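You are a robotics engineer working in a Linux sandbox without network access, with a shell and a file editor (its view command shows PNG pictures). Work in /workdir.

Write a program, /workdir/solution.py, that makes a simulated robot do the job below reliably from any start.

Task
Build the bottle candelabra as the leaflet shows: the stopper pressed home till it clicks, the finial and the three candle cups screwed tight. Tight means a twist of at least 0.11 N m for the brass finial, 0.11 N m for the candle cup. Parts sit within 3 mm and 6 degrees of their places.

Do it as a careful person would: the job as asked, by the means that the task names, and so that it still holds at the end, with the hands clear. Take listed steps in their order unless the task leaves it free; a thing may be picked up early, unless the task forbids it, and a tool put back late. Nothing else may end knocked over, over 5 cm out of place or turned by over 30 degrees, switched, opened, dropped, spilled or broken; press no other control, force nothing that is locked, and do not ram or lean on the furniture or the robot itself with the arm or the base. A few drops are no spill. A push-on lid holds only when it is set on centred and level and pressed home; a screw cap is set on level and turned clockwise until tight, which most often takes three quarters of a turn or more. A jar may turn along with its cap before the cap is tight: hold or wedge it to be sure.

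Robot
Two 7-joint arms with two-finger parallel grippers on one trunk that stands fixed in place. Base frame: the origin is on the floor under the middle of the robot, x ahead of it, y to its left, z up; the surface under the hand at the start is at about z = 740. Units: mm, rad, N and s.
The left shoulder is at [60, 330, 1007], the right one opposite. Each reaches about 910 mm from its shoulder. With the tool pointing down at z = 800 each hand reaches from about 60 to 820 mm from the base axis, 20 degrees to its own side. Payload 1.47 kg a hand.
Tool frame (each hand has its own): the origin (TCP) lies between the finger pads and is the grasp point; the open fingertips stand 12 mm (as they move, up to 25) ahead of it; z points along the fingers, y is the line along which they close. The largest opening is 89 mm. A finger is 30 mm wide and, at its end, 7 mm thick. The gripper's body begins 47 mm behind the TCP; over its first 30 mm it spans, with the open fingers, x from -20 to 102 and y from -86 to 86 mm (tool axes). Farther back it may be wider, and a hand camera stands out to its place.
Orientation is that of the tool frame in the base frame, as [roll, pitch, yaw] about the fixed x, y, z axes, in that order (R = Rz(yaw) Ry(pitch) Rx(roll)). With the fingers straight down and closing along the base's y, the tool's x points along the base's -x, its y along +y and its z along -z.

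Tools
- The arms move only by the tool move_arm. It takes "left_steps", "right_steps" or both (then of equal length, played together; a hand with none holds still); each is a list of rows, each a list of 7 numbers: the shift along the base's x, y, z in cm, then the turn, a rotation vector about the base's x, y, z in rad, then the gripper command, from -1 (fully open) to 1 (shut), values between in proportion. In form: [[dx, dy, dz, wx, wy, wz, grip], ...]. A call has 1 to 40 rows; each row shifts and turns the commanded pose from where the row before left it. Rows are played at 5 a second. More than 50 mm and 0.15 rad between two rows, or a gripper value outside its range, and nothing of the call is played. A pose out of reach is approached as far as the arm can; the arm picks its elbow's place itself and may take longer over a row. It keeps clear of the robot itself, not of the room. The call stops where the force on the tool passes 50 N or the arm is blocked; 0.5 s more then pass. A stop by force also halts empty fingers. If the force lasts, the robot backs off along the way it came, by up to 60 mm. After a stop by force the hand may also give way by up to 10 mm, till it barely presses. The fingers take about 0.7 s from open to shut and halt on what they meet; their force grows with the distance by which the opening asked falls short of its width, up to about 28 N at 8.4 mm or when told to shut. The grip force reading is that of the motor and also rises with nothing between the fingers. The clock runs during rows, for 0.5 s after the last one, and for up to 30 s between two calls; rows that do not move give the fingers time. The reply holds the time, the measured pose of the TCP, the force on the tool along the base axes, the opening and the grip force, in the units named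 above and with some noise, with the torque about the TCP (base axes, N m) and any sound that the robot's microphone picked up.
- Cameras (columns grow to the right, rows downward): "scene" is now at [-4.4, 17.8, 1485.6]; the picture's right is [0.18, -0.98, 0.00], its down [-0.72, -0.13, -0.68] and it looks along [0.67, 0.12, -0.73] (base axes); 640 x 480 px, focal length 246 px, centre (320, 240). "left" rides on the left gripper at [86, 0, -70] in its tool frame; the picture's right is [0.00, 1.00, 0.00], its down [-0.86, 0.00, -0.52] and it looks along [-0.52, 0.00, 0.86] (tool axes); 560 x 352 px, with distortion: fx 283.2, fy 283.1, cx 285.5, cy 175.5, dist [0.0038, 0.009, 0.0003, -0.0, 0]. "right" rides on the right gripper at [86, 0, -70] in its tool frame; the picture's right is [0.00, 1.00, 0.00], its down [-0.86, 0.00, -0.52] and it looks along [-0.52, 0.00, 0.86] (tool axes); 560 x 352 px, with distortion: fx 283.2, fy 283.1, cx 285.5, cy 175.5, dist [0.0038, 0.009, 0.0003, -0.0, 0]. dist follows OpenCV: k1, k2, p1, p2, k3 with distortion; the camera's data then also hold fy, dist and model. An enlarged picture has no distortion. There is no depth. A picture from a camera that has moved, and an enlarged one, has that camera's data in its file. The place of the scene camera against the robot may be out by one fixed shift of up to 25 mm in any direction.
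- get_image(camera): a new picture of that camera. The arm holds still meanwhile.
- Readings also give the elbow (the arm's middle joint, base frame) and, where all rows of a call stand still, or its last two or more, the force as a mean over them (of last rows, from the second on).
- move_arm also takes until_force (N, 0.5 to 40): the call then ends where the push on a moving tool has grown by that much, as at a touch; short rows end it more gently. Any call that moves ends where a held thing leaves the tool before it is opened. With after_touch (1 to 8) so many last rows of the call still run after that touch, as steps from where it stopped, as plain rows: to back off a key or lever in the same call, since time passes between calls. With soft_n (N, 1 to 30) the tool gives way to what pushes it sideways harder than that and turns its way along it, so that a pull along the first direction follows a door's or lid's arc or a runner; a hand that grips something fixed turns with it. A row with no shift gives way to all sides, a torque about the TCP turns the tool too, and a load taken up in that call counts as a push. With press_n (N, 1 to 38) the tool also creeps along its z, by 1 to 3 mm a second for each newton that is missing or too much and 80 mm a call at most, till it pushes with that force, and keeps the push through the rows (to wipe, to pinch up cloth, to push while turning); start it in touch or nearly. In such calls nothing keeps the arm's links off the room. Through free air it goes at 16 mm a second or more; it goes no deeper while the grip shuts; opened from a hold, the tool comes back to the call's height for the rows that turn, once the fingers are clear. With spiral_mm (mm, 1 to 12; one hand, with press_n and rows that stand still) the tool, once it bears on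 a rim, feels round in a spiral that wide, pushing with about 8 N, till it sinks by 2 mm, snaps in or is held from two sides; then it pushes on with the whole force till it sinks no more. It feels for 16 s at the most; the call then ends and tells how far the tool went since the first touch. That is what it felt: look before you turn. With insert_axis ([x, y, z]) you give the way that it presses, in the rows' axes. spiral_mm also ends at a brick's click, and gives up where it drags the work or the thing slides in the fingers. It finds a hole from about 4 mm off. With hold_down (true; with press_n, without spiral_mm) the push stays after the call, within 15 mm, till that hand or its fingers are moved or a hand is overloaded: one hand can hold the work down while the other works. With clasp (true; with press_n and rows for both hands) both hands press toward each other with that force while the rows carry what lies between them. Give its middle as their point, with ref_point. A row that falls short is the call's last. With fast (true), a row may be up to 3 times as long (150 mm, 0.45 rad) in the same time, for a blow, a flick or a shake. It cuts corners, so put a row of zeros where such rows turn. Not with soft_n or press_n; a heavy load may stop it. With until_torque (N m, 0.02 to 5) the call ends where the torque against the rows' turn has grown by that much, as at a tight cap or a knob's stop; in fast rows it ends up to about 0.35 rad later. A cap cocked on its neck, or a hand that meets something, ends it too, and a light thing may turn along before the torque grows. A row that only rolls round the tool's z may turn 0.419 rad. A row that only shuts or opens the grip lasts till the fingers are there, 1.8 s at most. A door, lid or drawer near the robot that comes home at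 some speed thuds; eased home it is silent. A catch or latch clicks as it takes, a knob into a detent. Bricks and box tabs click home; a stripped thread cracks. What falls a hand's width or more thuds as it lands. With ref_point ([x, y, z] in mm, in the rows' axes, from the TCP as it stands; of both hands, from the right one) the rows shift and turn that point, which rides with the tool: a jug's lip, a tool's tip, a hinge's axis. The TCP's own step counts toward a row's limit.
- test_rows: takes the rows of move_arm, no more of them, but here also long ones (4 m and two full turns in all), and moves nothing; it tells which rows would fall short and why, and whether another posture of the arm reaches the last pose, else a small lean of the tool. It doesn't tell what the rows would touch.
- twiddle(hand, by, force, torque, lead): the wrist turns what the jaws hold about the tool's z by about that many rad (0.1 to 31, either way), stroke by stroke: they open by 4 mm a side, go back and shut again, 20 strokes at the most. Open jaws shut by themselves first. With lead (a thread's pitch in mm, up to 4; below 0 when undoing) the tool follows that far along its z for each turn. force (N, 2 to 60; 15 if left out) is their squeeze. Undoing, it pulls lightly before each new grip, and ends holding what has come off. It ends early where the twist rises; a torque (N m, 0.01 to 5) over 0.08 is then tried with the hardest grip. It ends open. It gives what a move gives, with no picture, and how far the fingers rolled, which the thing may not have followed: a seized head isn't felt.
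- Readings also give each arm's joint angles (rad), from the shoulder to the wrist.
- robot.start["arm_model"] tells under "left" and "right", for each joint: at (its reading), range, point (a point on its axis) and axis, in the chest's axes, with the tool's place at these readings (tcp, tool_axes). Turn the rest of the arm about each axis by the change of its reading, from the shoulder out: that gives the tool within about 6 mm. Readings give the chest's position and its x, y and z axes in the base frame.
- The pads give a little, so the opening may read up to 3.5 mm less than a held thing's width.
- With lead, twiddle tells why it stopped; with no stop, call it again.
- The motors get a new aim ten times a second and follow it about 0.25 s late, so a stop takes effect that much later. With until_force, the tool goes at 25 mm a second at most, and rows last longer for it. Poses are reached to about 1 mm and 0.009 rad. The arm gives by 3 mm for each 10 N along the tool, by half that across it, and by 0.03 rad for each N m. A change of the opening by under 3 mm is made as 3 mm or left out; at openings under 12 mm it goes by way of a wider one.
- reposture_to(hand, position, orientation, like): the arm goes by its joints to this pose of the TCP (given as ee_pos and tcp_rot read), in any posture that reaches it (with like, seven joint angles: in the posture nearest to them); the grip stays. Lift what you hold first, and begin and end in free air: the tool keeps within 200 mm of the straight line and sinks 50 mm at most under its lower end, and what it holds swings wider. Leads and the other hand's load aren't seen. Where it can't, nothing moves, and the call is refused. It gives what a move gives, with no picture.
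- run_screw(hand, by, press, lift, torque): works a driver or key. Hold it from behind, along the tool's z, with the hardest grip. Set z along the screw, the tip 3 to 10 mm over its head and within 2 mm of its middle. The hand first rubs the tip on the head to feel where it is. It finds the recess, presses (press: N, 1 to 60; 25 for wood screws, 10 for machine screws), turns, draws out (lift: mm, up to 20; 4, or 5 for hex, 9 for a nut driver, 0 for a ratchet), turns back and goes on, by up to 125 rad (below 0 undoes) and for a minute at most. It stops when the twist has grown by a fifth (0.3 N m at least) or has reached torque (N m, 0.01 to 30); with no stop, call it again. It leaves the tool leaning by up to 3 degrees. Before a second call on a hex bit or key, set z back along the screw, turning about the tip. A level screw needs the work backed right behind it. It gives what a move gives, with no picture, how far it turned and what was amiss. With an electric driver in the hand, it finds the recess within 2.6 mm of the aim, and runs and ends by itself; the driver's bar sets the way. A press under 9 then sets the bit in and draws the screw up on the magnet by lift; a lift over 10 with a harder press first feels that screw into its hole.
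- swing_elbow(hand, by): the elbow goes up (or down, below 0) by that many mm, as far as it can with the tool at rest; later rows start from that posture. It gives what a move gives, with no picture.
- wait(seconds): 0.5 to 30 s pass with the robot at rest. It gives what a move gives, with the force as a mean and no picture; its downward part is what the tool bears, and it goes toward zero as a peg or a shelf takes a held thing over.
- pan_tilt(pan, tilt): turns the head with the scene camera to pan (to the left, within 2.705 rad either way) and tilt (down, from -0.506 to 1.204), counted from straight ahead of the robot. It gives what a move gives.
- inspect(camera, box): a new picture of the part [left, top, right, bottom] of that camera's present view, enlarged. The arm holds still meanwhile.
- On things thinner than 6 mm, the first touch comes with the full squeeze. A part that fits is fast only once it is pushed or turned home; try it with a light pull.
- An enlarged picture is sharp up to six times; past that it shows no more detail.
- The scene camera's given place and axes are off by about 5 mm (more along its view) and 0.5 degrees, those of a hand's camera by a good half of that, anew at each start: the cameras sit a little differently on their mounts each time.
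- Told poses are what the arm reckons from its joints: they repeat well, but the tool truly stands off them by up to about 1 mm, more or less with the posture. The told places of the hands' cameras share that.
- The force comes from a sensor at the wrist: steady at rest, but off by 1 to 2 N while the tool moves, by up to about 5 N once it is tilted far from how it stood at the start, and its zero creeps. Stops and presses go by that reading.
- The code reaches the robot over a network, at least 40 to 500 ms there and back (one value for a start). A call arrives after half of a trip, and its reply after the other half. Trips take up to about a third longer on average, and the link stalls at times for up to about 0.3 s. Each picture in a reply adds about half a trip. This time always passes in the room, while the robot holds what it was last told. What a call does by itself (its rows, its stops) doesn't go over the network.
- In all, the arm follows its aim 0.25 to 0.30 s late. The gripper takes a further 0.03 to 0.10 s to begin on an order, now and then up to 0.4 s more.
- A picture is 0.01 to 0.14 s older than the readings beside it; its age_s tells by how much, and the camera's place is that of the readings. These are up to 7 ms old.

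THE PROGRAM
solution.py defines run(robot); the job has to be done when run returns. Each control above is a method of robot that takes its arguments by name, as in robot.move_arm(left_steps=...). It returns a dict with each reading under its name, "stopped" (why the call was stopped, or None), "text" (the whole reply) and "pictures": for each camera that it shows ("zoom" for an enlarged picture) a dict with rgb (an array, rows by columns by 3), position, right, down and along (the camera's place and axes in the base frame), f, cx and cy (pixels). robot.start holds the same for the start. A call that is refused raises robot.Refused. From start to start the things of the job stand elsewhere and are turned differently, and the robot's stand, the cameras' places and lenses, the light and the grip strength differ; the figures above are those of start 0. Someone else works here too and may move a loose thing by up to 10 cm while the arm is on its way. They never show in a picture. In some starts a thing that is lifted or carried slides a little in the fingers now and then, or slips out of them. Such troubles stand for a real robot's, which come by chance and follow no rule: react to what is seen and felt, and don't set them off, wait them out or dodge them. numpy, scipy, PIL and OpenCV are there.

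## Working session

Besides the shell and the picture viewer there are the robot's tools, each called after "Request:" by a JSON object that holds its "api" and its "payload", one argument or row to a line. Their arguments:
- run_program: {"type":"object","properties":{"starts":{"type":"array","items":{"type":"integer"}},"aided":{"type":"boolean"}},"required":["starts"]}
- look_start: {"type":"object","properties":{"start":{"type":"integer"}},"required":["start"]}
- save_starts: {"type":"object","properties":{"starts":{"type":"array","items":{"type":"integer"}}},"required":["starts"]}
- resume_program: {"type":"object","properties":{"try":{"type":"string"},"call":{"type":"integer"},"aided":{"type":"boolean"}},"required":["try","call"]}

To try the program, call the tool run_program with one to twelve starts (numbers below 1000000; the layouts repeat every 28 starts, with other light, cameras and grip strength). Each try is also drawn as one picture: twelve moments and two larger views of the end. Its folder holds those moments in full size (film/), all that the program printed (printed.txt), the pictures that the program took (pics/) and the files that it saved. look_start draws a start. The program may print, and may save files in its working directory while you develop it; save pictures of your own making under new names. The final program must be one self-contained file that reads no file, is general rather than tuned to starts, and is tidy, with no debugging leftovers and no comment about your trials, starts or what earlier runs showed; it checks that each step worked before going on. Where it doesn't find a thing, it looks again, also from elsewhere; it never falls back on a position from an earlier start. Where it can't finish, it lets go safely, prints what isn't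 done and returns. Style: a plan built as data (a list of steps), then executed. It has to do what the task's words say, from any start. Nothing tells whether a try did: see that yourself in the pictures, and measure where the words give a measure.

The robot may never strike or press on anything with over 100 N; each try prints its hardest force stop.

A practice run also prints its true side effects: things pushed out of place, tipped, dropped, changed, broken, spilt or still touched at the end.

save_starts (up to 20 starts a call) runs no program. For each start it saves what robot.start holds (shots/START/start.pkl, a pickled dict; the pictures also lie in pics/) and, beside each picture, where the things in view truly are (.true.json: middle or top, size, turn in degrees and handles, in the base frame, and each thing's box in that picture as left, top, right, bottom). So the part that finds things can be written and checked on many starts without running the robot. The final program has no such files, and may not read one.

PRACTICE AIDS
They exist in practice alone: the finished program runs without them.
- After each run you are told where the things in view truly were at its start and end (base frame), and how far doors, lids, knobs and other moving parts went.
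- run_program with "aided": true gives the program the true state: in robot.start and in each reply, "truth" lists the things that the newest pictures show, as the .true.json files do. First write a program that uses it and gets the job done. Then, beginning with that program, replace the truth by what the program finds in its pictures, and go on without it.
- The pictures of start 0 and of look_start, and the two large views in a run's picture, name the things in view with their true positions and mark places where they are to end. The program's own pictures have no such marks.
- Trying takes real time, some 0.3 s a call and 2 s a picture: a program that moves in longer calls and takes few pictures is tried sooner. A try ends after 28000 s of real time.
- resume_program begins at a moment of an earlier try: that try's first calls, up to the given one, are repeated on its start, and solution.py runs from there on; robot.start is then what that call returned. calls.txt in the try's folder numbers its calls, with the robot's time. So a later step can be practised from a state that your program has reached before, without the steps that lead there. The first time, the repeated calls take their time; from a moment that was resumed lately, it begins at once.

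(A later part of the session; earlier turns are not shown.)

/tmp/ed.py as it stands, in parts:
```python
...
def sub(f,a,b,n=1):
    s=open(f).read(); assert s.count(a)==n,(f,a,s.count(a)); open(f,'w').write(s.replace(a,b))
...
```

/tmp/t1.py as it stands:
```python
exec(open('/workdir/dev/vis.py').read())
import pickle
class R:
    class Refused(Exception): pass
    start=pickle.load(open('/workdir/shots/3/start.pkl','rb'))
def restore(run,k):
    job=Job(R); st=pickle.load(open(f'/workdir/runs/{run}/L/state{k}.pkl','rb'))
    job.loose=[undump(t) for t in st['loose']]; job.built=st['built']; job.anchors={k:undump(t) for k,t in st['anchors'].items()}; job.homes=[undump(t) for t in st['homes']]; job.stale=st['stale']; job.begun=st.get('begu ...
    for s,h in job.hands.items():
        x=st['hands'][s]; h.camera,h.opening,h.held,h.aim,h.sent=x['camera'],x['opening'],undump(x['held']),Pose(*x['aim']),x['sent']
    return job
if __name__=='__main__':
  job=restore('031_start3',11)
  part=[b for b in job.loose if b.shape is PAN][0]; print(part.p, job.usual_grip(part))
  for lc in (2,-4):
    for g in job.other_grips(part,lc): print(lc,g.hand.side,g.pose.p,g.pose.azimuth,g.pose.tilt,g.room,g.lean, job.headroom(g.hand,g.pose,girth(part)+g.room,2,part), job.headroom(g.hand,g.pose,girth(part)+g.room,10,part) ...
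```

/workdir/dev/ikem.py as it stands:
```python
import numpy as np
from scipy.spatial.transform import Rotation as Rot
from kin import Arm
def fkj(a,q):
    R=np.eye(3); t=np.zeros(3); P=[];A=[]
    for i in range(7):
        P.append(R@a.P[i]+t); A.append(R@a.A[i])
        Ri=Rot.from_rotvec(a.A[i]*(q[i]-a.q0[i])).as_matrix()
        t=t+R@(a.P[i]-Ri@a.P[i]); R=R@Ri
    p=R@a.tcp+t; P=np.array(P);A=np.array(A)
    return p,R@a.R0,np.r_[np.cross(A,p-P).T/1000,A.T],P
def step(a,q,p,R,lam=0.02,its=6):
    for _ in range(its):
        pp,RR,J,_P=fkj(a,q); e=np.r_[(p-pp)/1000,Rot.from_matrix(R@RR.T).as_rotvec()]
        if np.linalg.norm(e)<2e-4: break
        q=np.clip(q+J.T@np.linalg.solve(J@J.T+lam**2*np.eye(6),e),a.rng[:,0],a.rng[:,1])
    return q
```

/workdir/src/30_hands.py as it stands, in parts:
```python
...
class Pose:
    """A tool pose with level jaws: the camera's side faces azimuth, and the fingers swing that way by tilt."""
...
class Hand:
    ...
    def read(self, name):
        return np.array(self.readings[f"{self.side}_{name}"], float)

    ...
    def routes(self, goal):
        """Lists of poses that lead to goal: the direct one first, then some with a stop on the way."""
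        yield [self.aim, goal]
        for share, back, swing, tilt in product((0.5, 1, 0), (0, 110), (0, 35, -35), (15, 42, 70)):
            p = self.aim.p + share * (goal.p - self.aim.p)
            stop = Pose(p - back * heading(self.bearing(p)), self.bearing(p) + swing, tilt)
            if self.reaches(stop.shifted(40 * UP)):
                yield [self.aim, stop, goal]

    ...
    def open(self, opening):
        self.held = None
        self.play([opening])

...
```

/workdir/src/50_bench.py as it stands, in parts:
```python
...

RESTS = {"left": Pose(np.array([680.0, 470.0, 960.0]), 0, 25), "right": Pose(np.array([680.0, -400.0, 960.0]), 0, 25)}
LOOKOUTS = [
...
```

```bash
cd /workdir && cat src/10_shapes.py src/11_parts.py src/20_vision.py src/22_search.py
```

```text
# ---------------------------------------------------------------- the parts' shapes

class Shape:
    """A set of cone rings. A profile runs from the bottom, up the outside, to the inside.

    Its points are (radius, height, drawn); drawn says whether the circle
    there shows as a line even where it isn't part of the contour.
    """

    def __init__(self, *solids):
        rings, corners = [], []
        for profile, origin, axis in solids:
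            axis = unit(np.asarray(axis, float))
            points = np.array(profile, float)
            normals = unit(np.diff(points[:, :2], axis=0))[:, ::-1] * [1, -1]
            for (r0, z0, _), (r1, z1, _) in zip(points, points[1:]):
                rings.append([*origin, *axis, r0, z0, r1, z1 if z1 != z0 else z0 + 0.02])
            for point, before, after in zip(points[1:], normals, normals[1:]):
                corners.append([*origin, *axis, *point, *before, *after])
        self.rings, self.corners = np.array(rings), np.array(corners)
        self.core = self.rings[:, :3] + self.rings[:, 3:6] * self.rings[:, [7, 9]].mean(1, keepdims=True)
        self.core[:, :2] += 0.3 * self.rings[:, [6, 8]].sum(1, keepdims=True) * heading(137 * np.arange(len(rings)))[:, :2]
        which, share = spread_over(np.abs(self.rings[:, 9] - self.rings[:, 7]) / 8)
        which = np.r_[which, np.tile(np.arange(len(rings)), 2)]
        share = np.r_[share[:, 0], np.repeat([0, 1], len(rings))][:, None]
        r, z = np.split((1 - share) * self.rings[which, 6:8] + share * self.rings[which, 8:], 2, axis=1)
        self.hoops = np.unique(np.c_[self.rings[which, :3] + z * self.rings[which, 3:6], self.rings[which, 3:6], r], axis=0)
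        self.height = float(self.hoops[:, 2].max())
        self.radius = float((np.hypot(*self.hoops[:, :2].T) + self.hoops[:, 6]).max())

    def outline(self, eye, spacing):
        """Points, tangents and outward normals of the lines that an eye may see."""
        return [np.concatenate(pair) for pair in zip(self.circles(eye, spacing), self.flanks(eye, spacing))]

    def circles(self, eye, spacing):
        which, share = spread_over(np.maximum(2, 2 * np.pi * self.corners[:, 6] / spacing))
        origin, axis, r, z, drawn, before, after = np.split(self.corners[which], [3, 6, 7, 8, 9, 11], axis=1)
        u = unit(np.cross(axis, [0.6, 0.8, 0.0]))
        out = np.cos(2 * np.pi * share) * u + np.sin(2 * np.pi * share) * np.cross(axis, u)
        points = origin + z * axis + r * out
        before, after = (n[:, :1] * out + n[:, 1:] * axis for n in (before, after))
        facing = [(n * (eye - points)).sum(1) > 0 for n in (before, after)]
        keep = (facing[0] != facing[1]) | (facing[0] & (drawn[:, 0] > 0))
        return points[keep], np.cross(axis, out)[keep], unit(before + after)[keep]

    def flanks(self, eye, spacing):
        origin, axis, r0, z0, r1, z1 = np.split(np.tile(self.rings, (2, 1)), [3, 6, 7, 8, 9], axis=1)
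        side = np.repeat([[-1], [1]], len(self.rings), axis=0)
        length = np.hypot(r1 - r0, z1 - z0)
        nr, nz = (z1 - z0) / length, (r0 - r1) / length
        height = ((eye - origin) * axis).sum(1, keepdims=True)
        aside = eye - origin - height * axis
        cosine = (r0 - nz * (height - z0) / nr) / (np.linalg.norm(aside, axis=1, keepdims=True) + 1e-6)
        out = cosine * unit(aside) + side * np.sqrt(np.maximum(1 - cosine ** 2, 0)) * np.cross(axis, unit(aside))
        start, along = origin + z0 * axis + r0 * out, (r1 - r0) * out + (z1 - z0) * axis
        seen = np.linalg.norm(np.cross(along, unit(eye - start)), axis=1) / spacing
        which, share = spread_over(np.where((nr[:, 0] > 0.05) & (np.abs(cosine[:, 0]) < 1), seen + 0.7, 0))
        return start[which] + share * along[which], unit(along)[which], (nr * out + nz * axis)[which]

    def hides(self, points, eye):
        """For each point: does the shape lie between it and the eye?"""
        origin, axis = self.rings[:, :3], self.rings[:, 3:6]
        r0, z0, r1, z1 = self.rings[:, 6:].T
        slope = (r1 - r0) / (z1 - z0)
        ray = unit(eye - points)
        start = points[:, None] - origin
        z, dz = (start * axis).sum(2), ray @ axis.T
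        r, dr = r0 + slope * (z - z0), slope * dz
        a = 1 - dz ** 2 - dr ** 2
        b = (start * ray[:, None]).sum(2) - z * dz - r * dr
        root = b ** 2 - a * ((start ** 2).sum(2) - z ** 2 - r ** 2)
        hit = np.zeros(root.shape, bool)
        for sign in (-1, 1):
            t = (-b + sign * np.sqrt(np.maximum(root, 0))) / np.where(a == 0, 1e-12, a)
            share = (z + t * dz - z0) / (z1 - z0)
            hit |= (root > 0) & (t > 0.1) & (share >= 0) & (share <= 1)
        return hit.any(1)


def spread_over(counts):
    """Indices repeated by their counts, and for each its even share of the way from 0 to 1."""
    counts = counts.astype(int)
    which = np.repeat(np.arange(len(counts)), counts)
    return which, ((np.arange(len(which)) - (np.cumsum(counts) - counts)[which] + 0.5) / counts[which])[:, None]


def lathe(*profile, at=(0, 0, 0), axis=(0, 0, 1)):
    return profile, at, axis


def bracket_shape():
    solids = [lathe((3.6, 0, 0), (12.6, 0, 1), (12.6, 16, 1), (3.6, 16, 1), (3.6, 0, 0))]
    bends = [(11, 9), (28, 5.2), (44, 4.1), (59, 6.1), (68.5, 13), (ARM, 21)]
    for arm in map(heading, (0, 120, 240)):
        knots = [r * arm + z * UP for r, z in bends]
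        for a, b in zip(knots, knots[1:]):
            solids.append(lathe((3.3, 0, 0), (3.3, np.linalg.norm(b - a), 0), at=a, axis=b - a))
        solids.append(lathe(*STUD_PROFILE, at=ARM * arm))
    return Shape(*solids)


ARM = 72.0
STUD_PROFILE = (3.3, 20, 0), (10, 25.5, 0), (10, 28, 1), (2.9, 28, 1), (2.9, 35.6, 0), (2, 37, 1), (0, 37, 0)
STUD = Shape(lathe(*STUD_PROFILE))
FOOT = Shape(lathe((0, 0, 0), (74.8, 0, 1), (74.9, 11.9, 0), (70.5, 16.4, 0), (46.5, 23, 0), (38, 35.1, 1),
                   (31.4, 35.1, 1), (29.6, 33.4, 0), (29.6, 10.4, 1), (0, 10.4, 0)))
BOTTLE = Shape(lathe((0, 0, 0), (26.5, 0, 0), (28.9, 4.4, 0), (29.2, 31.6, 1), (29.3, 45.7, 1), (29.3, 58.1, 1),
                     (29.4, 74, 1), (28.9, 86.7, 1), (25.8, 96, 0), (21.4, 104, 1), (15, 122.6, 1), (12.3, 133.4, 0),
                     (13.7, 136.3, 0), (13.7, 140.5, 0), (12.1, 143.4, 0), (13.1, 147.2, 0), (11.7, 150, 0),
                     (0, 150, 0)))
STOPPER = Shape(lathe((0, 0, 0), (6.6, 0, 1), (8.2, 3, 0), (8.2, 22, 0), (14.9, 22, 1), (14.9, 32.5, 1), (12.6, 33.8, 0),
                      (2.9, 33.8, 1), (2.9, 54.3, 0), (2, 55.8, 1), (0, 55.8, 0)))
BRACKET = bracket_shape()
FINIAL = Shape(lathe((0, 0, 0), (9.6, 0, 1), (11.1, 1.8, 0), (11, 14.2, 1), (7.9, 16, 0), (5.4, 16.2, 1),
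                     (6.5, 22.2, 0), (4.9, 28.2, 0), (0, 32.2, 0)))
PAN = Shape(lathe((3.5, 0, 0), (20.9, 0, 1), (23.9, 3.3, 0), (23.9, 10.8, 1), (22.6, 10.8, 1), (22.6, 4, 0),
                  (19.5, 2.2, 0), (3.5, 2.2, 1), (3.5, 0, 0)))
CUP = Shape(lathe((0, 0, 0), (8.9, 0, 1), (9, 7.6, 0), (12.6, 12.5, 1), (12.6, 30.5, 0), (13.4, 33.4, 1),
                  (10.9, 33.4, 1), (9.8, 31, 0), (9.7, 13.6, 1), (0, 13.6, 0)))
CANDLE = Shape(lathe((0, 0, 0), (8, 0, 1), (9.3, 2, 0), (9.3, 66.4, 1), (4.5, 70.1, 0), (0.7, 70.6, 0),
                     (0.7, 77.2, 1), (0, 77.2, 0)))
FINGER_EDGES = [((-11, -0.15, -0.7), (11, -0.15, -0.7)), ((-15.1, 0, -33), (-15.1, 0, -4)),
                ((15.1, 7.05, -16), (15.1, 7.05, -3)), ((15, 2.3, -1.3), (15, 6.3, -1.3))]


# ---------------------------------------------------------------- seeing

@dataclass(eq=False)
class Body:
    """A shape at a place: p is the middle of its bottom, R its axes."""
    shape: Shape
    p: np.ndarray
    R: np.ndarray = field(default_factory=lambda: np.eye(3))
    match: float = 0.0

    @property
    def axis(self):
        return self.R[:, 2]

    @property
    def lean(self):
        return float(np.degrees(np.arccos(np.clip(self.R[2, 2], -1, 1))))

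    @property
    def stands(self):
        return self.lean < 25

    @property
    def lies(self):
        return 25 <= self.lean <= 155

    @property
    def yaw(self):
        return float(np.degrees(np.arctan2(self.R[1, 0], self.R[0, 0])))

    @property
    def middle(self):
        return self.at(self.shape.height / 2)

    def at(self, height):
        return self.p + height * self.axis

    def shifted(self, shift):
        return replace(self, p=self.p + shift)

    def turned(self, R, about):
        return replace(self, p=about + R @ (self.p - about), R=R @ self.R)

    def flipped(self):
        return self.turned(turn(self.R[:, 1], 180), self.middle)

    def out_of(self, p, R):
        """The body, given in the frame (p, R), in the frame that p and R are given in."""
        return replace(self, p=p + R @ self.p, R=R @ self.R)

    def within(self, p, R):
        return self.out_of(-p @ R, R.T)

    def discs(self):
        """Rows of x, y, radius, bottom and top that together cover the body."""
        centres, axes, radii = np.split(self.shape.hoops, [3, 6], axis=1)
        centres = self.p + centres @ self.R.T
        rise = radii[:, 0] * np.sqrt(np.maximum(1 - (axes @ self.R[2]) ** 2, 0))
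        return np.c_[centres[:, :2], radii, centres[:, 2] - rise, centres[:, 2] + rise]

    @property
    def lowest(self):
        return float(self.discs()[:, 3].min())

    def resting_on(self, height):
        return self.shifted((height - self.lowest) * UP)

    def hides(self, points, eye):
        return self.shape.hides((points - self.p) @ self.R, (eye - self.p) @ self.R)


def distance(body, other):
    return float(np.linalg.norm(body.middle - other.middle))


@dataclass(eq=False)
class Block:
    """A box from low to high in the frame (p, R): a stand-in for a finger."""
    p: np.ndarray
    R: np.ndarray
    low: tuple
    high: tuple

    def hides(self, points, eye):
        start = (points - self.p) @ self.R
        ray = (eye - points) @ self.R + 1e-9
        a, b = (self.low - start) / ray, (self.high - start) / ray
        return np.maximum(np.minimum(a, b).max(1), 0) < np.minimum(np.maximum(a, b).min(1), 1)


def finger_reach(opening):
    """How far the fingertips stand ahead of the TCP."""
    return float(np.interp(opening, [0, 14, 30, 40, 48, 55, 70, 89], [24.2, 24.8, 24.4, 23.6, 22.8, 21.7, 18, 11.9]))


def finger_blocks(p, R, opening):
    tip, blocks = finger_reach(opening), []
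    for half_width, inner, outer, front, back in ((15.7, -0.7, 8, -0.7, 50), (13, 7, 15, 13, 50), (20, 4, 45, 36, 75)):
        for side in (-1, 1):
            low, high = sorted(side * (opening / 2 + y) for y in (inner, outer))
            blocks.append(Block(p, R, (-half_width, low, tip - back), (half_width, high, tip - front)))
    return blocks


def fingertips(opening):
    """The straight edges of both fingertips, in the tool frame."""
    edges = []
    for side in (-1, 1):
        for ends in FINGER_EDGES:
            a, b = (np.array([x, side * (opening / 2 + y), finger_reach(opening) + z]) for x, y, z in ends)
            edges.append(lathe((0.01, 0, 0), (0.01, np.linalg.norm(b - a), 0), (0, 0, 0), at=a, axis=b - a))
    return Shape(*edges)


class View:
    """One undistorted picture, taken from eye; the rows of axes are its right, down and along."""

    def __init__(self, picture, eye, axes, screens=()):
        self.rgb = cv2.GaussianBlur(np.asarray(picture["rgb"], np.float32), (0, 0), 0.8)
        self.channels = np.dstack([self.rgb, 200 * np.ptp(self.rgb, axis=2) / (self.rgb.max(2) + 30)])
        self.f, self.centre = float(picture["f"]), np.array([picture["cx"], picture["cy"]]) - 0.5
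        self.eye, self.axes, self.screens = eye, axes, list(screens)

    def project(self, points):
        local = (points - self.eye) @ self.axes.T
        return self.centre + self.f * local[..., :2] / np.maximum(local[..., 2:], 1.0)

    def inside(self, pixels, margin=0):
        rows, columns = self.rgb.shape[:2]
        return ((pixels >= margin) & (pixels <= np.array([columns, rows]) - 1 - margin)).all(-1)

    def ground_point(self, height):
        """Where the ray through the middle of the picture comes down to that height."""
        ray = np.r_[(np.array(self.rgb.shape[1::-1]) / 2 - self.centre) / self.f, 1] @ self.axes
        return self.eye + ray * (height - self.eye[2]) / ray[2]

    def pixel_size(self, point):
        return max(float((point - self.eye) @ self.axes[2]), 1.0) / self.f

    def lines(self, body, others=(), spacing=4.0, whole=False):
        """The body's edge points (in its own frame) and their normals in the picture.

        They are those in sight, or with whole all that the body doesn't hide itself.
        """
        own, tangents, normals = body.shape.outline((self.eye - body.p) @ body.R,
                                                    spacing * self.pixel_size(body.middle))
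        points = body.p + own @ body.R.T
        pixels = self.project(points)
        keep = np.flatnonzero(self.inside(pixels, 3) | whole)
        lifted = points + 0.25 * normals @ body.R.T
        for screen in [body] if whole else [body, *others, *self.screens]:
            keep = keep[~screen.hides(lifted[keep], self.eye)]
        along = unit(self.project(points[keep] + 0.1 * tangents[keep] @ body.R.T) - pixels[keep])
        return own[keep], along[:, ::-1] * [1, -1]

    def edge_offsets(self, pixels, normals, reach):
        """How far along each normal the best edge within reach lies, and how clear it is (0 to 1)."""
        steps = np.arange(-reach - 1, reach + 1.01, 0.5)
        line = pixels[:, None] + steps[:, None] * normals[:, None]
        along = normals[:, None, ::-1] * [1, -1]
        colour = sum(sample(self.channels, line + k * along) for k in (-1.5, 0, 1.5)) / 3
        slope = np.linalg.norm(colour[:, 2:] - colour[:, :-2], axis=2)
        left, middle, right = slope[:, :-2], slope[:, 1:-1], slope[:, 2:]
        clear = ((middle > left) & (middle >= right)) * middle ** 2 / (middle ** 2 + FAINT_EDGE ** 2)
        merit = clear * middle ** 0.3 * np.exp(-0.5 * (steps[2:-2] / (0.7 * reach)) ** 2)
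        best = np.arange(len(pixels)), merit.argmax(1)
        bend = np.minimum(left[best] - 2 * middle[best] + right[best], -1e-6)
        shift = np.clip(0.25 * (left[best] - right[best]) / bend, -0.25, 0.25)
        return steps[2:-2][best[1]] + shift, clear[best]


FAINT_EDGE = 4.0


def sample(image, pixels, border=cv2.BORDER_REPLICATE):
    pixels = pixels.astype(np.float32)
    return cv2.remap(image, pixels[..., 0], pixels[..., 1], cv2.INTER_LINEAR, borderMode=border)


def fit(view, body, slack, others=(), start=1.5):
    """The body, moved till its edges lie on those of the view; its match is the share of them that was found.

    slack tells how far it may be off: sideways, in height, in lean and in yaw.
    The edges are first sought within start, then nearer and nearer.
    """
    side, height, lean, yaw = slack
    spread = np.array([side, side, height, *np.radians([lean, lean, yaw])])
    size = view.pixel_size(body.middle)
    widest = float(np.clip(start / size, 2.5, 30))
    moved = np.zeros(6)
    for reach in np.round(2 * np.geomspace(widest, 1.8, 5 + int(widest / 5))) / 2:
        own, normals = view.lines(body, others)
        if len(own) < 8:
            return replace(body, match=0.0)
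        arms = own @ body.R.T
        local = (body.p + arms - view.eye) @ view.axes.T
        offsets, clear = view.edge_offsets(view.project(body.p + arms), normals, reach)
        by_shift = np.c_[normals, -(normals * local[:, :2]).sum(1) / local[:, 2]] * view.f / local[:, 2:] @ view.axes
        matrix = np.c_[by_shift, np.cross(arms - body.shape.height / 2 * body.axis, by_shift)]
        noise = np.hypot(0.4, 0.08 / size) * np.sqrt(max(len(own), 20) / 20)
        step = np.zeros(6)
        for width in (0.6 * reach, 0.4 * reach, 0.3 * reach):
            weighted = matrix.T * clear / (1 + ((offsets - matrix @ step) / width) ** 2) ** 2 / noise ** 2
            step = np.linalg.solve(weighted @ matrix + np.diag(spread ** -2.0), weighted @ offsets - moved / spread ** 2)
        moved += step
        hits = (np.abs(offsets - matrix @ step) < 1.0) & (clear > 0.4)
        body = body.turned(Rotation.from_rotvec(step[3:]).as_matrix(), body.middle).shifted(step[:3])
    return replace(body, match=float(hits.sum() / max(len(hits), 25)))


def best_fit(view, body, slack, others=(), start=1.5):
    """Like fit, but also more narrowly and from places round about: rims have double edges that a fit may mix up."""
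    best = fit(view, body, slack, others, start)
    shifts = start * 0.7 * np.r_[heading(np.arange(0, 360, 60)), [UP, -UP]] * [1, 1, min(slack[1], 1)]
    for guess, reach in [(body, start / 3)] + [(body.shifted(shift), start) for shift in shifts]:
        if best.match > 0.92:
            break
        other = fit(view, guess, slack, others, reach)
        if other.match > best.match + 0.03:
            best = other
    return best


def edge_field(view, blur):
    """Per pixel, the direction of the edges nearby, as the cosine and sine of twice their normal's angle."""
    smooth = cv2.GaussianBlur(view.channels, (0, 0), max(0.3, blur / 2.5))
    gx, gy = (cv2.Sobel(smooth, -1, *order, scale=max(1.4, blur) / 8) for order in ((1, 0), (0, 1)))
    xx, yy, xy = ((a * b).sum(2) for a, b in ((gx, gx), (gy, gy), (gx, gy)))
    directions = np.dstack([xx - yy, 2 * xy]) / (xx + yy + (2.5 * FAINT_EDGE) ** 2)[..., None]
    return cv2.GaussianBlur(directions, (0, 0), max(0.6, blur / 2.5))


def colour_mask(view, colour):
    hsv = cv2.cvtColor(view.rgb / 255, cv2.COLOR_RGB2HSV)
    hsv[..., 0] = wrap(hsv[..., 0])
    return ((hsv >= colour[0]) & (hsv <= colour[1])).all(2).astype(np.float32)


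def search(view, poses, colour, centre, radius, count):
    """The likeliest places within radius of centre for any of these bodies, each kept at its height and turn."""
    centre = np.array([*centre[:2], poses[0].middle[2]])
    step = float(np.clip(poses[0].shape.radius / 9, 1.6, 3.5))
    size = float(np.clip(view.pixel_size(centre), 0.15, 1.5))
    directions, mask = edge_field(view, step / size), colour_mask(view, colour)
    half = int(min(radius, 0.15 * view.f * size, 40 * step) / step) + 1
    offsets = step * np.mgrid[-half:half + 1, -half:half + 1, :1].reshape(3, -1).T
    pitch = (2 * half + 1) * step
    rings = int(radius / pitch + 0.5)
    found = []
    for tile in centre + pitch * np.mgrid[-rings:rings + 1, -rings:rings + 1, :1].reshape(3, -1).T:
        grid = tile + offsets
        grid = grid[view.inside(view.project(grid)) & (np.linalg.norm(grid - centre, axis=1) < radius)]
        for screen in view.screens:
            grid = grid[~screen.hides(grid, view.eye)]
        for pose in poses if len(grid) else ():
            shifts = (grid - pose.middle) * [1, 1, 0]
            core = pose.p + pose.shape.core @ pose.R.T
            shares = sample(mask, view.project(core + shifts[:, None]), cv2.BORDER_CONSTANT).mean(1)
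            shifts, shares = shifts[shares > 0.35], shares[shares > 0.35]
            if not len(shifts):
                continue
            body = replace(pose, p=pose.p + shifts.mean(0))
            own, normals = view.lines(body, spacing=max(4.0, 2 * step / size), whole=True)
            twice = np.c_[normals[:, 0] ** 2 - normals[:, 1] ** 2, 2 * normals[:, 0] * normals[:, 1]]
            pixels = view.project(pose.p + own @ pose.R.T + shifts[:, None])
            scores = (sample(directions, pixels, cv2.BORDER_CONSTANT) * twice).sum(2).mean(1) * np.sqrt(shares)
            for _ in range(3):
                best = scores.argmax()
                found.append(replace(pose, p=pose.p + shifts[best], match=float(scores[best])))
                scores[np.linalg.norm(shifts - shifts[best], axis=1) < 6 * step] = -1
    return apart([body for body in found if body.match > 0.12], 5 * step)[:count]


def apart(bodies, gap):
    """The bodies, best match first, without those that lie within gap of a better one."""
    kept = []
    for body in sorted(bodies, key=lambda b: -b.match):
        if all(np.linalg.norm(level(body.middle - other.middle)) > gap for other in kept):
            kept.append(body)
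    return kept
```

```bash
cd /workdir && cat dev/mock2.py; cat dev/build.py; cat dev/hook_drop.py; cat /tmp/t13.py; cat /tmp/ed.py
```

```text
"""Dry run with the arm's real kinematics, perfect fits, a crude contact model, and random troubles."""
import pickle,sys,os,types,traceback,numpy as np
sys.path.insert(0,'/workdir/dev')
from ikem import *
import kin
os.makedirs('/tmp/mock',exist_ok=True); os.chdir('/tmp/mock')
m=types.ModuleType('sol'); sys.modules['sol']=m; G=m.__dict__
import glob
exec(compile(''.join(open(f).read() for f in sorted(glob.glob('/workdir/src/*.py')))+os.environ.get('X',''),'sol.py','exec'),G)
globals().update({k:v for k,v in G.items() if not k.startswith('__') and k not in('run','step')})
VERB=int(os.environ.get('V',0)); TROUBLE=float(os.environ.get('T',0))
def f_(v,d=2): return ' '.join(f'{x:.{d}f}' for x in v)
class M:
    class Refused(Exception): pass
    def __init__(s,seed):
        s.rng=np.random.default_rng(seed); s.start=pickle.load(open(f'/workdir/shots/{seed%30}/start.pkl','rb')); s.st=dict(s.start); s.turned=0; s.n=0
        s.arm={h:kin.Arm(s.start['arm_model'][h]) for h in('left','right')}; s.q={h:np.array(s.start[h+'_joint angles']) for h in s.arm}
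        s.cmd={}; s.notes=[]; s.stat=dict(elbow=0,repost=0,dev=0,q1=0,near=1e9,low=1e9)
        for h in s.arm: s.cmd[h]=s.report(h)
    def report(s,h):
        p,R,J,P=fkj(s.arm[h],s.q[h]); s.st[h+'_ee_pos']=p; s.st[h+'_tcp_rot']=Rot.from_matrix(R).as_euler('xyz'); s.st[h+'_joint angles']=s.q[h]; s.st[h+'_elbow']=P[3]
        if h=='right' and P[3][1]<-500 and P[3][1]<s.stat['elbow']-15: s.note(f'ELBOW {f_(P[3],0)} q {f_(s.q[h])} at {f_(p,0)}')
        if h=='right': s.stat['elbow']=min(s.stat['elbow'],P[3][1])
        s.stat['low']=min(s.stat['low'],P[3][2]); s.stat['q1']=max(s.stat['q1'],abs(s.q[h][0]))
        return p,R
    def note(s,t):
        names=[f.name for f in traceback.extract_stack() if f.filename=='sol.py' and f.name not in('play','call','move','run','carry_out','lift','approach')]
        s.notes.append(f"#{s.n} {'/'.join(names)} {t}"); VERB and print(s.notes[-1])
    def move_arm(s,**k):
        s.n+=1; s.st=dict(s.st,stopped=None,text=''); names=[f.name for f in traceback.extract_stack()]
        for h in('left','right'):
            rows=k.get(h+'_steps') or []; assert len(rows)<=40; short=0
            for r in rows:
                assert np.linalg.norm(r[:3])<=5.0001 and np.linalg.norm(r[3:6])<=.15 and abs(r[6])<=1,r
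                for _ in range(2):
                    p,R=s.cmd[h]; s.cmd[h]=p+5*np.array(r[:3]),Rot.from_rotvec(np.array(r[3:6])/2).as_matrix()@R
                    s.q[h]=step(s.arm[h],s.q[h],*s.cmd[h])
                p,R=s.report(h); short=max(short,np.linalg.norm(p-s.cmd[h][0]),300*Rot.from_matrix(R@s.cmd[h][1].T).magnitude())
                if s.n==int(os.environ.get('N',-1)): print(f_(r,3),'|',f_(s.cmd[h][0],0),'|',f_(p,0),'|',f_(s.q[h]))
                f=[f for f in traceback.walk_stack(sys._getframe()) if 'kind' in f[0].f_locals or f[0].f_code.co_name in('steady','pick_up')]
                w=58 if f and f[0][0].f_code.co_name=='steady' else (lambda p,a:girth(p,facing(p)) if abs(wrap(a-facing(p),180))<40 or not p.lies or p.shape is CANDLE else p.shape.height)(f[0][0].f_locals['part'],f[0][0].f_locals['grip'].pose.azimuth) if f and f[0][0].f_code.co_name=='pick_up' else f[0][0].f_locals['kind'].width if f else 20
                s.st[h+'_width']=(1-r[6])*44.5 if r[6]<1 else w; s.st['time']+=.2 if any(r[:6]) else .5
                if 'screw_tight' in names and r[6]==1 and r[5]<0: s.turned-=np.degrees(r[5])
            if not rows: continue
            lim=[i+1 for i in range(7) if min(s.q[h][i]-s.arm[h].rng[i,0],s.arm[h].rng[i,1]-s.q[h][i])<.02]
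            if short>3 or lim: s.note(f'SHORT {h} {short:.0f} lim {lim} q {f_(s.q[h])} at {f_(p,0)}')
            if VERB>1 and 'travel' in names: print(f"  #{s.n} {h[0]}{len(rows)} {f_(p,0)} az {JOB[0].hands[h].aim.azimuth:.0f} E {f_(s.st[h+'_elbow'],0)} q {f_(s.q[h])}")
            if 'set_on' in names: s.turned=0
            s.st[h+'_ft_force']=[0,0,-3 if 'thread_catches' in names and rows[0][2]>0.05 else 3 if 'thread_catches' in names else 0]
            tight=s.turned>(2000 if h=='left' else 1400) and 'screw_tight' in names and rows[-1][6]==1 and rows[-1][5]<0
            s.st[h+'_torque']=[0,0,.25*tight]
            if tight and k.get('until_torque'): s.st['stopped']='torque'; s.cmd[h]=p,R
            if 'press_home' in names: s.st['text']='heard: snap'
            hand=JOB[0].hands[h]
            if hand.held and 'travel' in names and s.rng.random()<TROUBLE*.3:
                shape=hand.held.shape; poses=resting_poses(shape,True); s.st[h+'_width']=0
                for _ in range(200):
                    b=poses[s.rng.integers(len(poses))] if s.rng.random()<.6 else poses[0]
                    b=b.shifted(np.r_[np.clip(p[:2]+s.rng.normal(0,70,2),(500,-270),(790,400)),0])
                    if all(np.linalg.norm(level(b.middle-o.middle))>max(b.shape.radius,b.shape.height/2*b.lies)+o.shape.radius+3 for o in WORLD+HOLD): break
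                WORLD.append(b); s.note(f'drop {KINDS[shape].name} to {f_(b.p,0)} lean {b.lean:.0f}')
        s.st['time']+=.8
        return s.st
    def reposture_to(s,hand,position,orientation,like):
        s.n+=1; s.st=dict(s.st,stopped=None); a=s.arm[hand]; goal=np.array(position),Rot.from_euler('xyz',orientation).as_matrix()
        q=step(a,np.array(like),*goal,lam=.05,its=200); p0=s.st[hand+'_ee_pos']; d=goal[0]-p0; dev=0; low=2000
        for t in np.linspace(0,1,20):
            p=a.fk(s.q[hand]+t*(q-s.q[hand]))[0]; dev=max(dev,np.linalg.norm(p-p0-d*np.clip((p-p0)@d/max(d@d,1),0,1))); low=min(low,p[2])
        if VERB>1 or dev>60 and s.n>6: s.note(f'reposture {hand} dev {dev:.0f} low {low:.0f} from {f_(s.q[hand])} to {f_(q)}')
        s.stat['repost']+=1; s.q[hand]=q; s.cmd[hand]=s.report(hand); s.st['time']+=3.5; return s.st
    def swing_elbow(s,hand,by):
        s.n+=1; s.st=dict(s.st,stopped=None); a=s.arm[hand]; q=s.q[hand]; goal=fkj(a,q)[:2]
        for _ in range(300):
            _,_,J,P=fkj(a,q); n=np.linalg.svd(J)[2][-1]*.03
            c=max((step(a,np.clip(q+k*n,a.rng[:,0],a.rng[:,1]),*goal) for k in(1,-1)),key=lambda c:fkj(a,c)[3][3,2]*np.sign(by))
            if (fkj(a,c)[3][3,2]-P[3,2])*np.sign(by)<.05 or (np.minimum(c-a.rng[:,0],a.rng[:,1]-c)<.05).any(): break
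            q=c
        if VERB>1: print(f'     swing {f_(s.q[hand])} to {f_(q)}')
        s.stat['swing']=s.stat.get('swing',0)+1; s.q[hand]=q; s.report(hand); s.st['time']+=2; return s.st
    def get_image(s,camera): return dict(s.st,pictures=s.start['pictures'])
    def inspect(s,camera,box):
        assert 0<=box[0]<box[2]<=560.001 and 0<=box[1]<box[3]<=352.001,box
        return dict(s.st,pictures={'zoom':dict(s.start['pictures'][camera],rgb=np.zeros((8,8,3)))})
Z=748.6; WORLD=[]; JOB=[None]
home={FOOT:[(685,70,Z)],BOTTLE:[(710,210,Z)],STOPPER:[(575,205,751)],FINIAL:[(570,135,Z)],BRACKET:[(645,315,757)],
 PAN:[(575,y,Z) for y in(-65,-143,-221)],CUP:[(647,y,Z) for y in(-75,-145,-215)],CANDLE:[(725,y,Z) for y in(-80,-145,-210)]}
HOLD=[Body(HOLDERS[sh],np.array([*p[:2],Z])) for sh in HOLDERS for p in home[sh]]
Bench.sightings=lambda s,views,shape,fallen=False:[replace(b,match=.9) for b in WORLD if b.shape is shape and (fallen or b.stands)]
G['best_fit']=G['fit']=lambda view,body,*a,**k:replace(body,match=.9)
_init=Job.__init__
def init(s,r): JOB[0]=s; _init(s,r)
Job.__init__=init
_pick=Handling.pick_up
def pick(s,grip):
    r=grip.hand.robot; b=min((b for b in WORLD if b.shape is grip.part.shape),key=lambda b:distance(b,grip.part))
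    if b.shape in(PAN,CUP,FINIAL) and b.stands and r.rng.random()<TROUBLE:
        s.park(s.other(grip.hand)); s.travel(grip.hand,grip.standoff)
        for _ in range(200):
            c=b.shifted(r.rng.uniform(30,100)*heading(r.rng.uniform(0,360)))
            if c.p[0]>540 and all(np.linalg.norm(level(c.p-o.p))>b.shape.radius+o.shape.radius+5 for o in WORLD+HOLD if o is not b): WORLD.remove(b); WORLD.append(c); r.note(f'moved to {f_(c.p,0)}'); raise Mishap('moved')
    _pick(s,grip); WORLD.remove(b)
Handling.pick_up=pick
_put=Handling.put_down
def put(s,hand): _put(s,hand); WORLD.append(s.loose[-1])
Handling.put_down=put
_sits=Job.sits
Job.sits=lambda s,name,side:(was:=name in s.built,_sits(s,name,side),was or s.built.remove(name))[0] 
_strain=Hand.strain; _routes=Hand.routes; TRIED=[]
def strain(s,poses): v=_strain(s,poses); TRIED.append(v); return v
Hand.strain=strain
_travel=Bench.travel
def travel(s,hand,goal,*a,**k):
    s.back_out(hand); TRIED.clear(); st=hand.aim; q=hand.read('joint angles')
    try: _travel(s,hand,goal,*a,**k)
    finally:
        if len(TRIED)>1: hand.robot.note(f"DETOUR{' BAD' if min(TRIED)>1 else ''} {hand.side[0]} {f_(st.p,0)} {st.azimuth:.0f}/{st.tilt:.0f} > {f_(goal.p,0)} {goal.azimuth:.0f}/{goal.tilt:.0f} n={len(TRIED)} {TRIED[0]:.2f}>{min(TRIED):.2f}")
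Bench.travel=travel
G['print']=lambda *a:(VERB and print(*a),JOB[0].hands['left'].robot.notes.append(' '.join(a)))
_co=G['carry_out']
def co(job,words,*a): VERB>1 and print('==',words); return _co(job,words,*a)
G['carry_out']=co
for seed in map(int,sys.argv[1:]):
    WORLD[:]=[Body(sh,np.array(p,float)) for sh in home for p in home[sh]]
    r=M(seed); G['run'](r)
    print(seed,r.notes[-1][:60],'time',round(r.st['time']),'calls',r.n,{k:round(float(v),2) for k,v in r.stat.items() if k not in('dev','near')})
    if not VERB: [print('   ',n[:190]) for n in r.notes[:-1] if 'BAD' in n or 'SHORT' in n or 'ELBOW' in n or 'reposture' in n or n.startswith(('Trying','Going')) and 'moved' not in n and 'slipped' not in n]
import glob,sys
src=''.join(open(f).read() for f in sorted(glob.glob('/workdir/src/*.py')))
if len(sys.argv)>1:
    src+=open('/workdir/dev/harness.py').read()
    for a in sys.argv[2:]: src+='\n'+(open(a).read() if a.endswith('.py') else a)+'\n'
open('/workdir/solution.py','w').write(src)
_DROP = dict(left=0, rng=None)
_play0 = Hand.play
def _play(s, items, **guard):
    names = [f.name for f in _tb.extract_stack()]
    if _DROP['left'] and s.held and 'line_up' in names and 'travel' in names:
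        _DROP['left'] -= 1
        k = 1 + int(_DROP['rng'].random() ** 1.3 * (len(items) - 1))
        _log(f'   DROP after row {k} of {len(items)} at {_f(items[k - 1].p)}')
        return _play0(s, items[:k] + [min(s.width + 8, 89), SHUT, SHUT], **guard)
    return _play0(s, items, **guard)
Hand.play = _play
def _hook(job, k):
    if _DROP['rng'] is None:
        _DROP['rng'] = np.random.default_rng(int(abs(job.hands['left'].robot.start['pictures']['scene']['position'][0]) * 1000) + DEV.get('salt', 0))
    _DROP['left'] = DEV['drops'].get(k, 0)
DEV['hook'] = _hook
_carry1 = carry_out
def carry_out(job, words, *rest):
    if [s[0] for s in PLAN].index(words) in DEV.get('skip', ()): return True
    return _carry1(job, words, *rest)
_carry2 = carry_out
def carry_out(job, words, *rest):
    k = [s[0] for s in PLAN].index(words)
    if k == 18 and 13 in DEV.get('skip', ()):
        for n in ARMS: PLACES[f'cup {n}'].seat += 4.2
    if k >= 19 and k < 22 and PLACES[rest[1]].on not in job.built: return True
    ok = _carry2(job, words, *rest)
    if not ok and k >= 9:
        _log('   STEP FAILED'); print('step failed', k); job.give_up(); job.stale = True
        return True
    return ok
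import sys; sys.path.insert(0,'/tmp')
from t1 import *
R.start=pickle.load(open('/workdir/shots/2/start.pkl','rb'))
job=restore('029_start2',12); h=job.hands['left']; h.opening=89; h.held=None; job.steadier=None; h.readings['left_width']=89
def follow(angles,poses,show=False):
    for pose in poses:
        for _ in range(4):
            points, axes, p, Rr = h.arm.posed(angles)
            J = np.c_[np.cross(axes, p - points) / 1000, axes].T
            e = np.r_[(pose.p - p) / 1000, Rotation.from_matrix(pose.R @ Rr.T).as_rotvec()]
            angles = angles + J.T @ np.linalg.solve(J @ J.T + 4e-4 * np.eye(6), e)
        if show: print('   ',pose.p.round(),round(pose.azimuth),round(pose.tilt),angles.round(2),round(200*np.linalg.norm(e),2),points[3].round())
    return angles
goal=Pose(job.body("bottle").at(BELLY),0,75).backed(*WAY_TO_BELLY)
for az in (0,13):
  h.aim=replace(RESTS['left'],azimuth=az); q=follow(np.array(ELBOW_UP),[h.aim]*10); h.readings['left_joint angles']=q; print(q)
  for n,stops in enumerate(h.routes(goal)):
    c=job.corners(h,stops,89,None); rise=line(h.aim,c[0],25); rest=[pose for a, b in zip(c, c[1:]) for pose in line(a, b) + [b]] + line(c[-1], goal, 25)
    s=h.strain(rise+rest)
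    if s<1.1 or n==0 or len(stops)>2 and stops[1].tilt==70 and abs(stops[1].azimuth-h.bearing(stops[1].p))<1:
        x=stops[1]; print(az,n,round(s,2),x.p.round(),round(x.azimuth),x.tilt,follow(q,rise+rest).round(2))
        if n==0 and az or x.p[1]>469 and x.tilt==70 and x.p[0]>679: follow(q,rise+rest,True)
H='/workdir/src/30_hands.py'; B='/workdir/src/50_bench.py'; J='/workdir/src/60_job.py'; G='/workdir/src/55_handling.py'; K='/workdir/src/40_kit.py'; P='/workdir/src/70_plan.py'; V='/workdir/src/20_vision.py'
def sub(f,a,b,n=1):
    s=open(f).read(); assert s.count(a)==n,(f,a,s.count(a)); open(f,'w').write(s.replace(a,b))
def between(f,a,b,new):
    s=open(f).read(); i=s.index(a); j=s.index(b,i); open(f,'w').write(s[:i]+new+s[j:])
```

```bash
cd /workdir && cp -r src /tmp/src_032pre && cat > /tmp/e.py <<'E'
exec(open('/tmp/ed.py').read())
sub(B,'RESTS = {"left": Pose(np.array([680.0, 470.0, 960.0]), 0, 25), "right": Pose(np.array([680.0, -400.0, 960.0]), 0, 25)}',
 'RESTS = {"left": Pose(np.array([680.0, 470.0, 960.0]), 13, 25), "right": Pose(np.array([680.0, -400.0, 960.0]), -6, 25)}')
sub(H,'product((0.5, 1, 0), (0, 110), (0, 35, -35), (15, 42, 70))','product((0, 0.5, 1), (0, 110), (0, 35, -35), (70, 42, 15))')
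E
python3 /tmp/e.py && (V=1 T=0 timeout 550 python3 dev/mock2.py 0 1 | cut -c1-200)
```

```text
#48 set_on/line_up/steady DETOUR r 680 -400 960 -6/25 > 560 70 849 0/75 n=2 1.13>0.92
#87 square_bracket/sits/<genexpr>/<genexpr>/look_over/park DETOUR r 557 70 849 0/75 > 680 -400 960 -6/25 n=2 1.36>0.89
#132 set_on/line_up/steady DETOUR l 680 470 960 13/25 > 560 70 849 0/75 n=2 1.29>0.96
#204 set_on/take/pick_up/park DETOUR l 557 70 849 -0/75 > 680 470 960 13/25 n=2 1.46>0.94
#213 set_on/line_up/steady DETOUR l 680 470 960 13/25 > 560 70 849 0/75 n=2 1.29>0.96
#270 set_on/take/pick_up/park DETOUR l 557 70 849 -0/75 > 680 470 960 13/25 n=2 1.46>0.94
#278 set_on/line_up/steady DETOUR l 680 470 960 13/25 > 560 70 849 0/75 n=2 1.29>0.96
#335 square_bracket/sits/<genexpr>/<genexpr>/look_over/park DETOUR l 557 70 849 -0/75 > 680 470 960 13/25 n=2 1.46>0.94
The candelabra is built.
0 The candelabra is built. time 1074 calls 372 {'elbow': -482.0, 'repost': 12.0, 'q1': 1.81, 'low': 1023.13, 'swing': 9.0}
#48 set_on/line_up/steady DETOUR r 680 -400 960 -6/25 > 560 70 849 0/75 n=2 1.13>0.92
#87 square_bracket/sits/<genexpr>/<genexpr>/look_over/park DETOUR r 557 70 849 0/75 > 680 -400 960 -6/25 n=2 1.36>0.89
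#132 set_on/line_up/steady DETOUR l 680 470 960 13/25 > 560 70 849 0/75 n=2 1.29>0.96
#204 set_on/take/pick_up/park DETOUR l 557 70 849 -0/75 > 680 470 960 13/25 n=2 1.45>0.94
#213 set_on/line_up/steady DETOUR l 680 470 960 13/25 > 560 70 849 0/75 n=2 1.29>0.96
#270 set_on/take/pick_up/park DETOUR l 557 70 849 -0/75 > 680 470 960 13/25 n=2 1.45>0.94
#278 set_on/line_up/steady DETOUR l 680 470 960 13/25 > 560 70 849 0/75 n=2 1.29>0.96
#335 square_bracket/sits/<genexpr>/<genexpr>/look_over/park DETOUR l 557 70 849 -0/75 > 680 470 960 13/25 n=2 1.45>0.94
The candelabra is built.
1 The candelabra is built. time 1076 calls 372 {'elbow': -477.63, 'repost': 12.0, 'q1': 1.4, 'low': 1023.17, 'swing': 9.0}
```

```bash
cd /workdir && (T=.3 timeout 560 python3 dev/mock2.py 2 3 4 5 6 7 8 > /tmp/m1.txt 2>&1 & T=.3 timeout 560 python3 dev/mock2.py 9 10 11 12 13 14 15 > /tmp/m2.txt 2>&1; wait); cat /tmp/m1.txt /tmp/m2.txt | cut -c1-220
```

```text
2 The candelabra is built. time 1316 calls 445 {'elbow': -439.27, 'repost': 42.0, 'q1': 1.42, 'low': 1023.15, 'swing': 12.0}
    #78 set_on/take/pick_up DETOUR BAD l 670 272 781 -26/42 > 675 270 827 -73/0 n=55 1.01>1.00
3 The candelabra is built. time 1588 calls 535 {'elbow': -459.01, 'repost': 62.0, 'q1': 1.41, 'low': 1023.25, 'swing': 16.0}
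4 The candelabra is built. time 1276 calls 433 {'elbow': -448.79, 'repost': 31.0, 'q1': 1.43, 'low': 1023.14, 'swing': 12.0}
5 The candelabra is built. time 1483 calls 501 {'elbow': -448.81, 'repost': 56.0, 'q1': 1.43, 'low': 1023.36, 'swing': 13.0}
    #82 set_on/take/pick_up DETOUR BAD l 670 272 781 -26/42 > 675 270 827 -13/0 n=55 1.01>1.01
6 The candelabra is built. time 1294 calls 436 {'elbow': -414.89, 'repost': 42.0, 'q1': 1.37, 'low': 1023.22, 'swing': 9.0}
7 The candelabra is built. time 1484 calls 497 {'elbow': -480.74, 'repost': 54.0, 'q1': 1.41, 'low': 1023.66, 'swing': 16.0}
8 The candelabra is built. time 1314 calls 445 {'elbow': -408.81, 'repost': 42.0, 'q1': 1.58, 'low': 1023.21, 'swing': 11.0}
9 Not done: start the finial on its thread; screw the finial t time 517 calls 155 {'elbow': -457.12, 'repost': 56.0, 'q1': 1.42, 'low': 1154.23}
    Trying to start the finial on its thread: the finial cannot be got at.
    Trying to start the finial on its thread: the finial cannot be got at.
    Trying to start the finial on its thread: the finial cannot be got at.
    Trying to start the finial on its thread: the finial cannot be got at.
    Trying to start the finial on its thread: the finial cannot be got at.
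    Trying to start the finial on its thread: the finial cannot be got at.
    Trying to start the finial on its thread: the finial cannot be got at.
10 The candelabra is built. time 1246 calls 427 {'elbow': -409.13, 'repost': 36.0, 'q1': 1.53, 'low': 1023.28, 'swing': 11.0}
11 The candelabra is built. time 1653 calls 550 {'elbow': -406.4, 'repost': 80.0, 'q1': 1.45, 'low': 1023.38, 'swing': 19.0}
12 The candelabra is built. time 1214 calls 416 {'elbow': -462.8, 'repost': 30.0, 'q1': 1.71, 'low': 1023.31, 'swing': 10.0}
13 The candelabra is built. time 1245 calls 426 {'elbow': -415.66, 'repost': 30.0, 'q1': 1.57, 'low': 1023.3, 'swing': 14.0}
14 Not done: set pan 3 on its stud; start cup 1 on its thread;  time 748 calls 221 {'elbow': -435.67, 'repost': 58.0, 'q1': 1.46, 'low': 1023.31, 'swing': 3.0}
    Trying to set pan 3 on its stud: the pan cannot be got at.
    Trying to set pan 3 on its stud: the pan cannot be got at.
    Trying to set pan 3 on its stud: the pan cannot be got at.
    Trying to set pan 3 on its stud: the pan cannot be got at.
    Trying to set pan 3 on its stud: the pan cannot be got at.
    Trying to set pan 3 on its stud: the pan cannot be got at.
    Trying to set pan 3 on its stud: the pan cannot be got at.
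    Trying to set pan 3 on its stud: the pan cannot be got at.
15 The candelabra is built. time 1616 calls 532 {'elbow': -433.94, 'repost': 61.0, 'q1': 1.76, 'low': 1023.37, 'swing': 16.0}
```

```bash
cd /workdir && (V=1 T=.3 timeout 560 python3 dev/mock2.py 9 > /tmp/m1.txt 2>&1 & V=1 T=.3 timeout 560 python3 dev/mock2.py 14 > /tmp/m2.txt 2>&1; wait); grep -v DETOUR /tmp/m1.txt /tmp/m2.txt | cut -c1-220 | uniq
```

```text
/tmp/m1.txt:#47 set_on/line_up/travel drop finial to 766 62 760 lean 90
/tmp/m1.txt:Trying to start the finial on its thread: the part slipped out of the fingers.
/tmp/m1.txt:Trying to start the finial on its thread: the finial cannot be got at.
/tmp/m1.txt:Not done: start the finial on its thread; screw the finial tight; square the bracket for the pans; set pan 1 on its stud; set pan 2 on its stud; set pan 3 on its stud; start cup 1 on its thread; screw cup 1 t
/tmp/m1.txt:9 Not done: start the finial on its thread; screw the finial t time 517 calls 155 {'elbow': -457.12, 'repost': 56.0, 'q1': 1.42, 'low': 1154.23}
/tmp/m2.txt:#98 set_on/line_up/travel drop pan to 790 44 749 lean 0
/tmp/m2.txt:Trying to set pan 1 on its stud: the part slipped out of the fingers.
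/tmp/m2.txt:Trying to set pan 3 on its stud: the pan cannot be got at.
/tmp/m2.txt:Not done: set pan 3 on its stud; start cup 1 on its thread; screw cup 1 tight; start cup 2 on its thread; screw cup 2 tight; start cup 3 on its thread; screw cup 3 tight; square the bracket for the candles; s
/tmp/m2.txt:14 Not done: set pan 3 on its stud; start cup 1 on its thread;  time 748 calls 221 {'elbow': -435.67, 'repost': 58.0, 'q1': 1.46, 'low': 1023.31, 'swing': 3.0}
```

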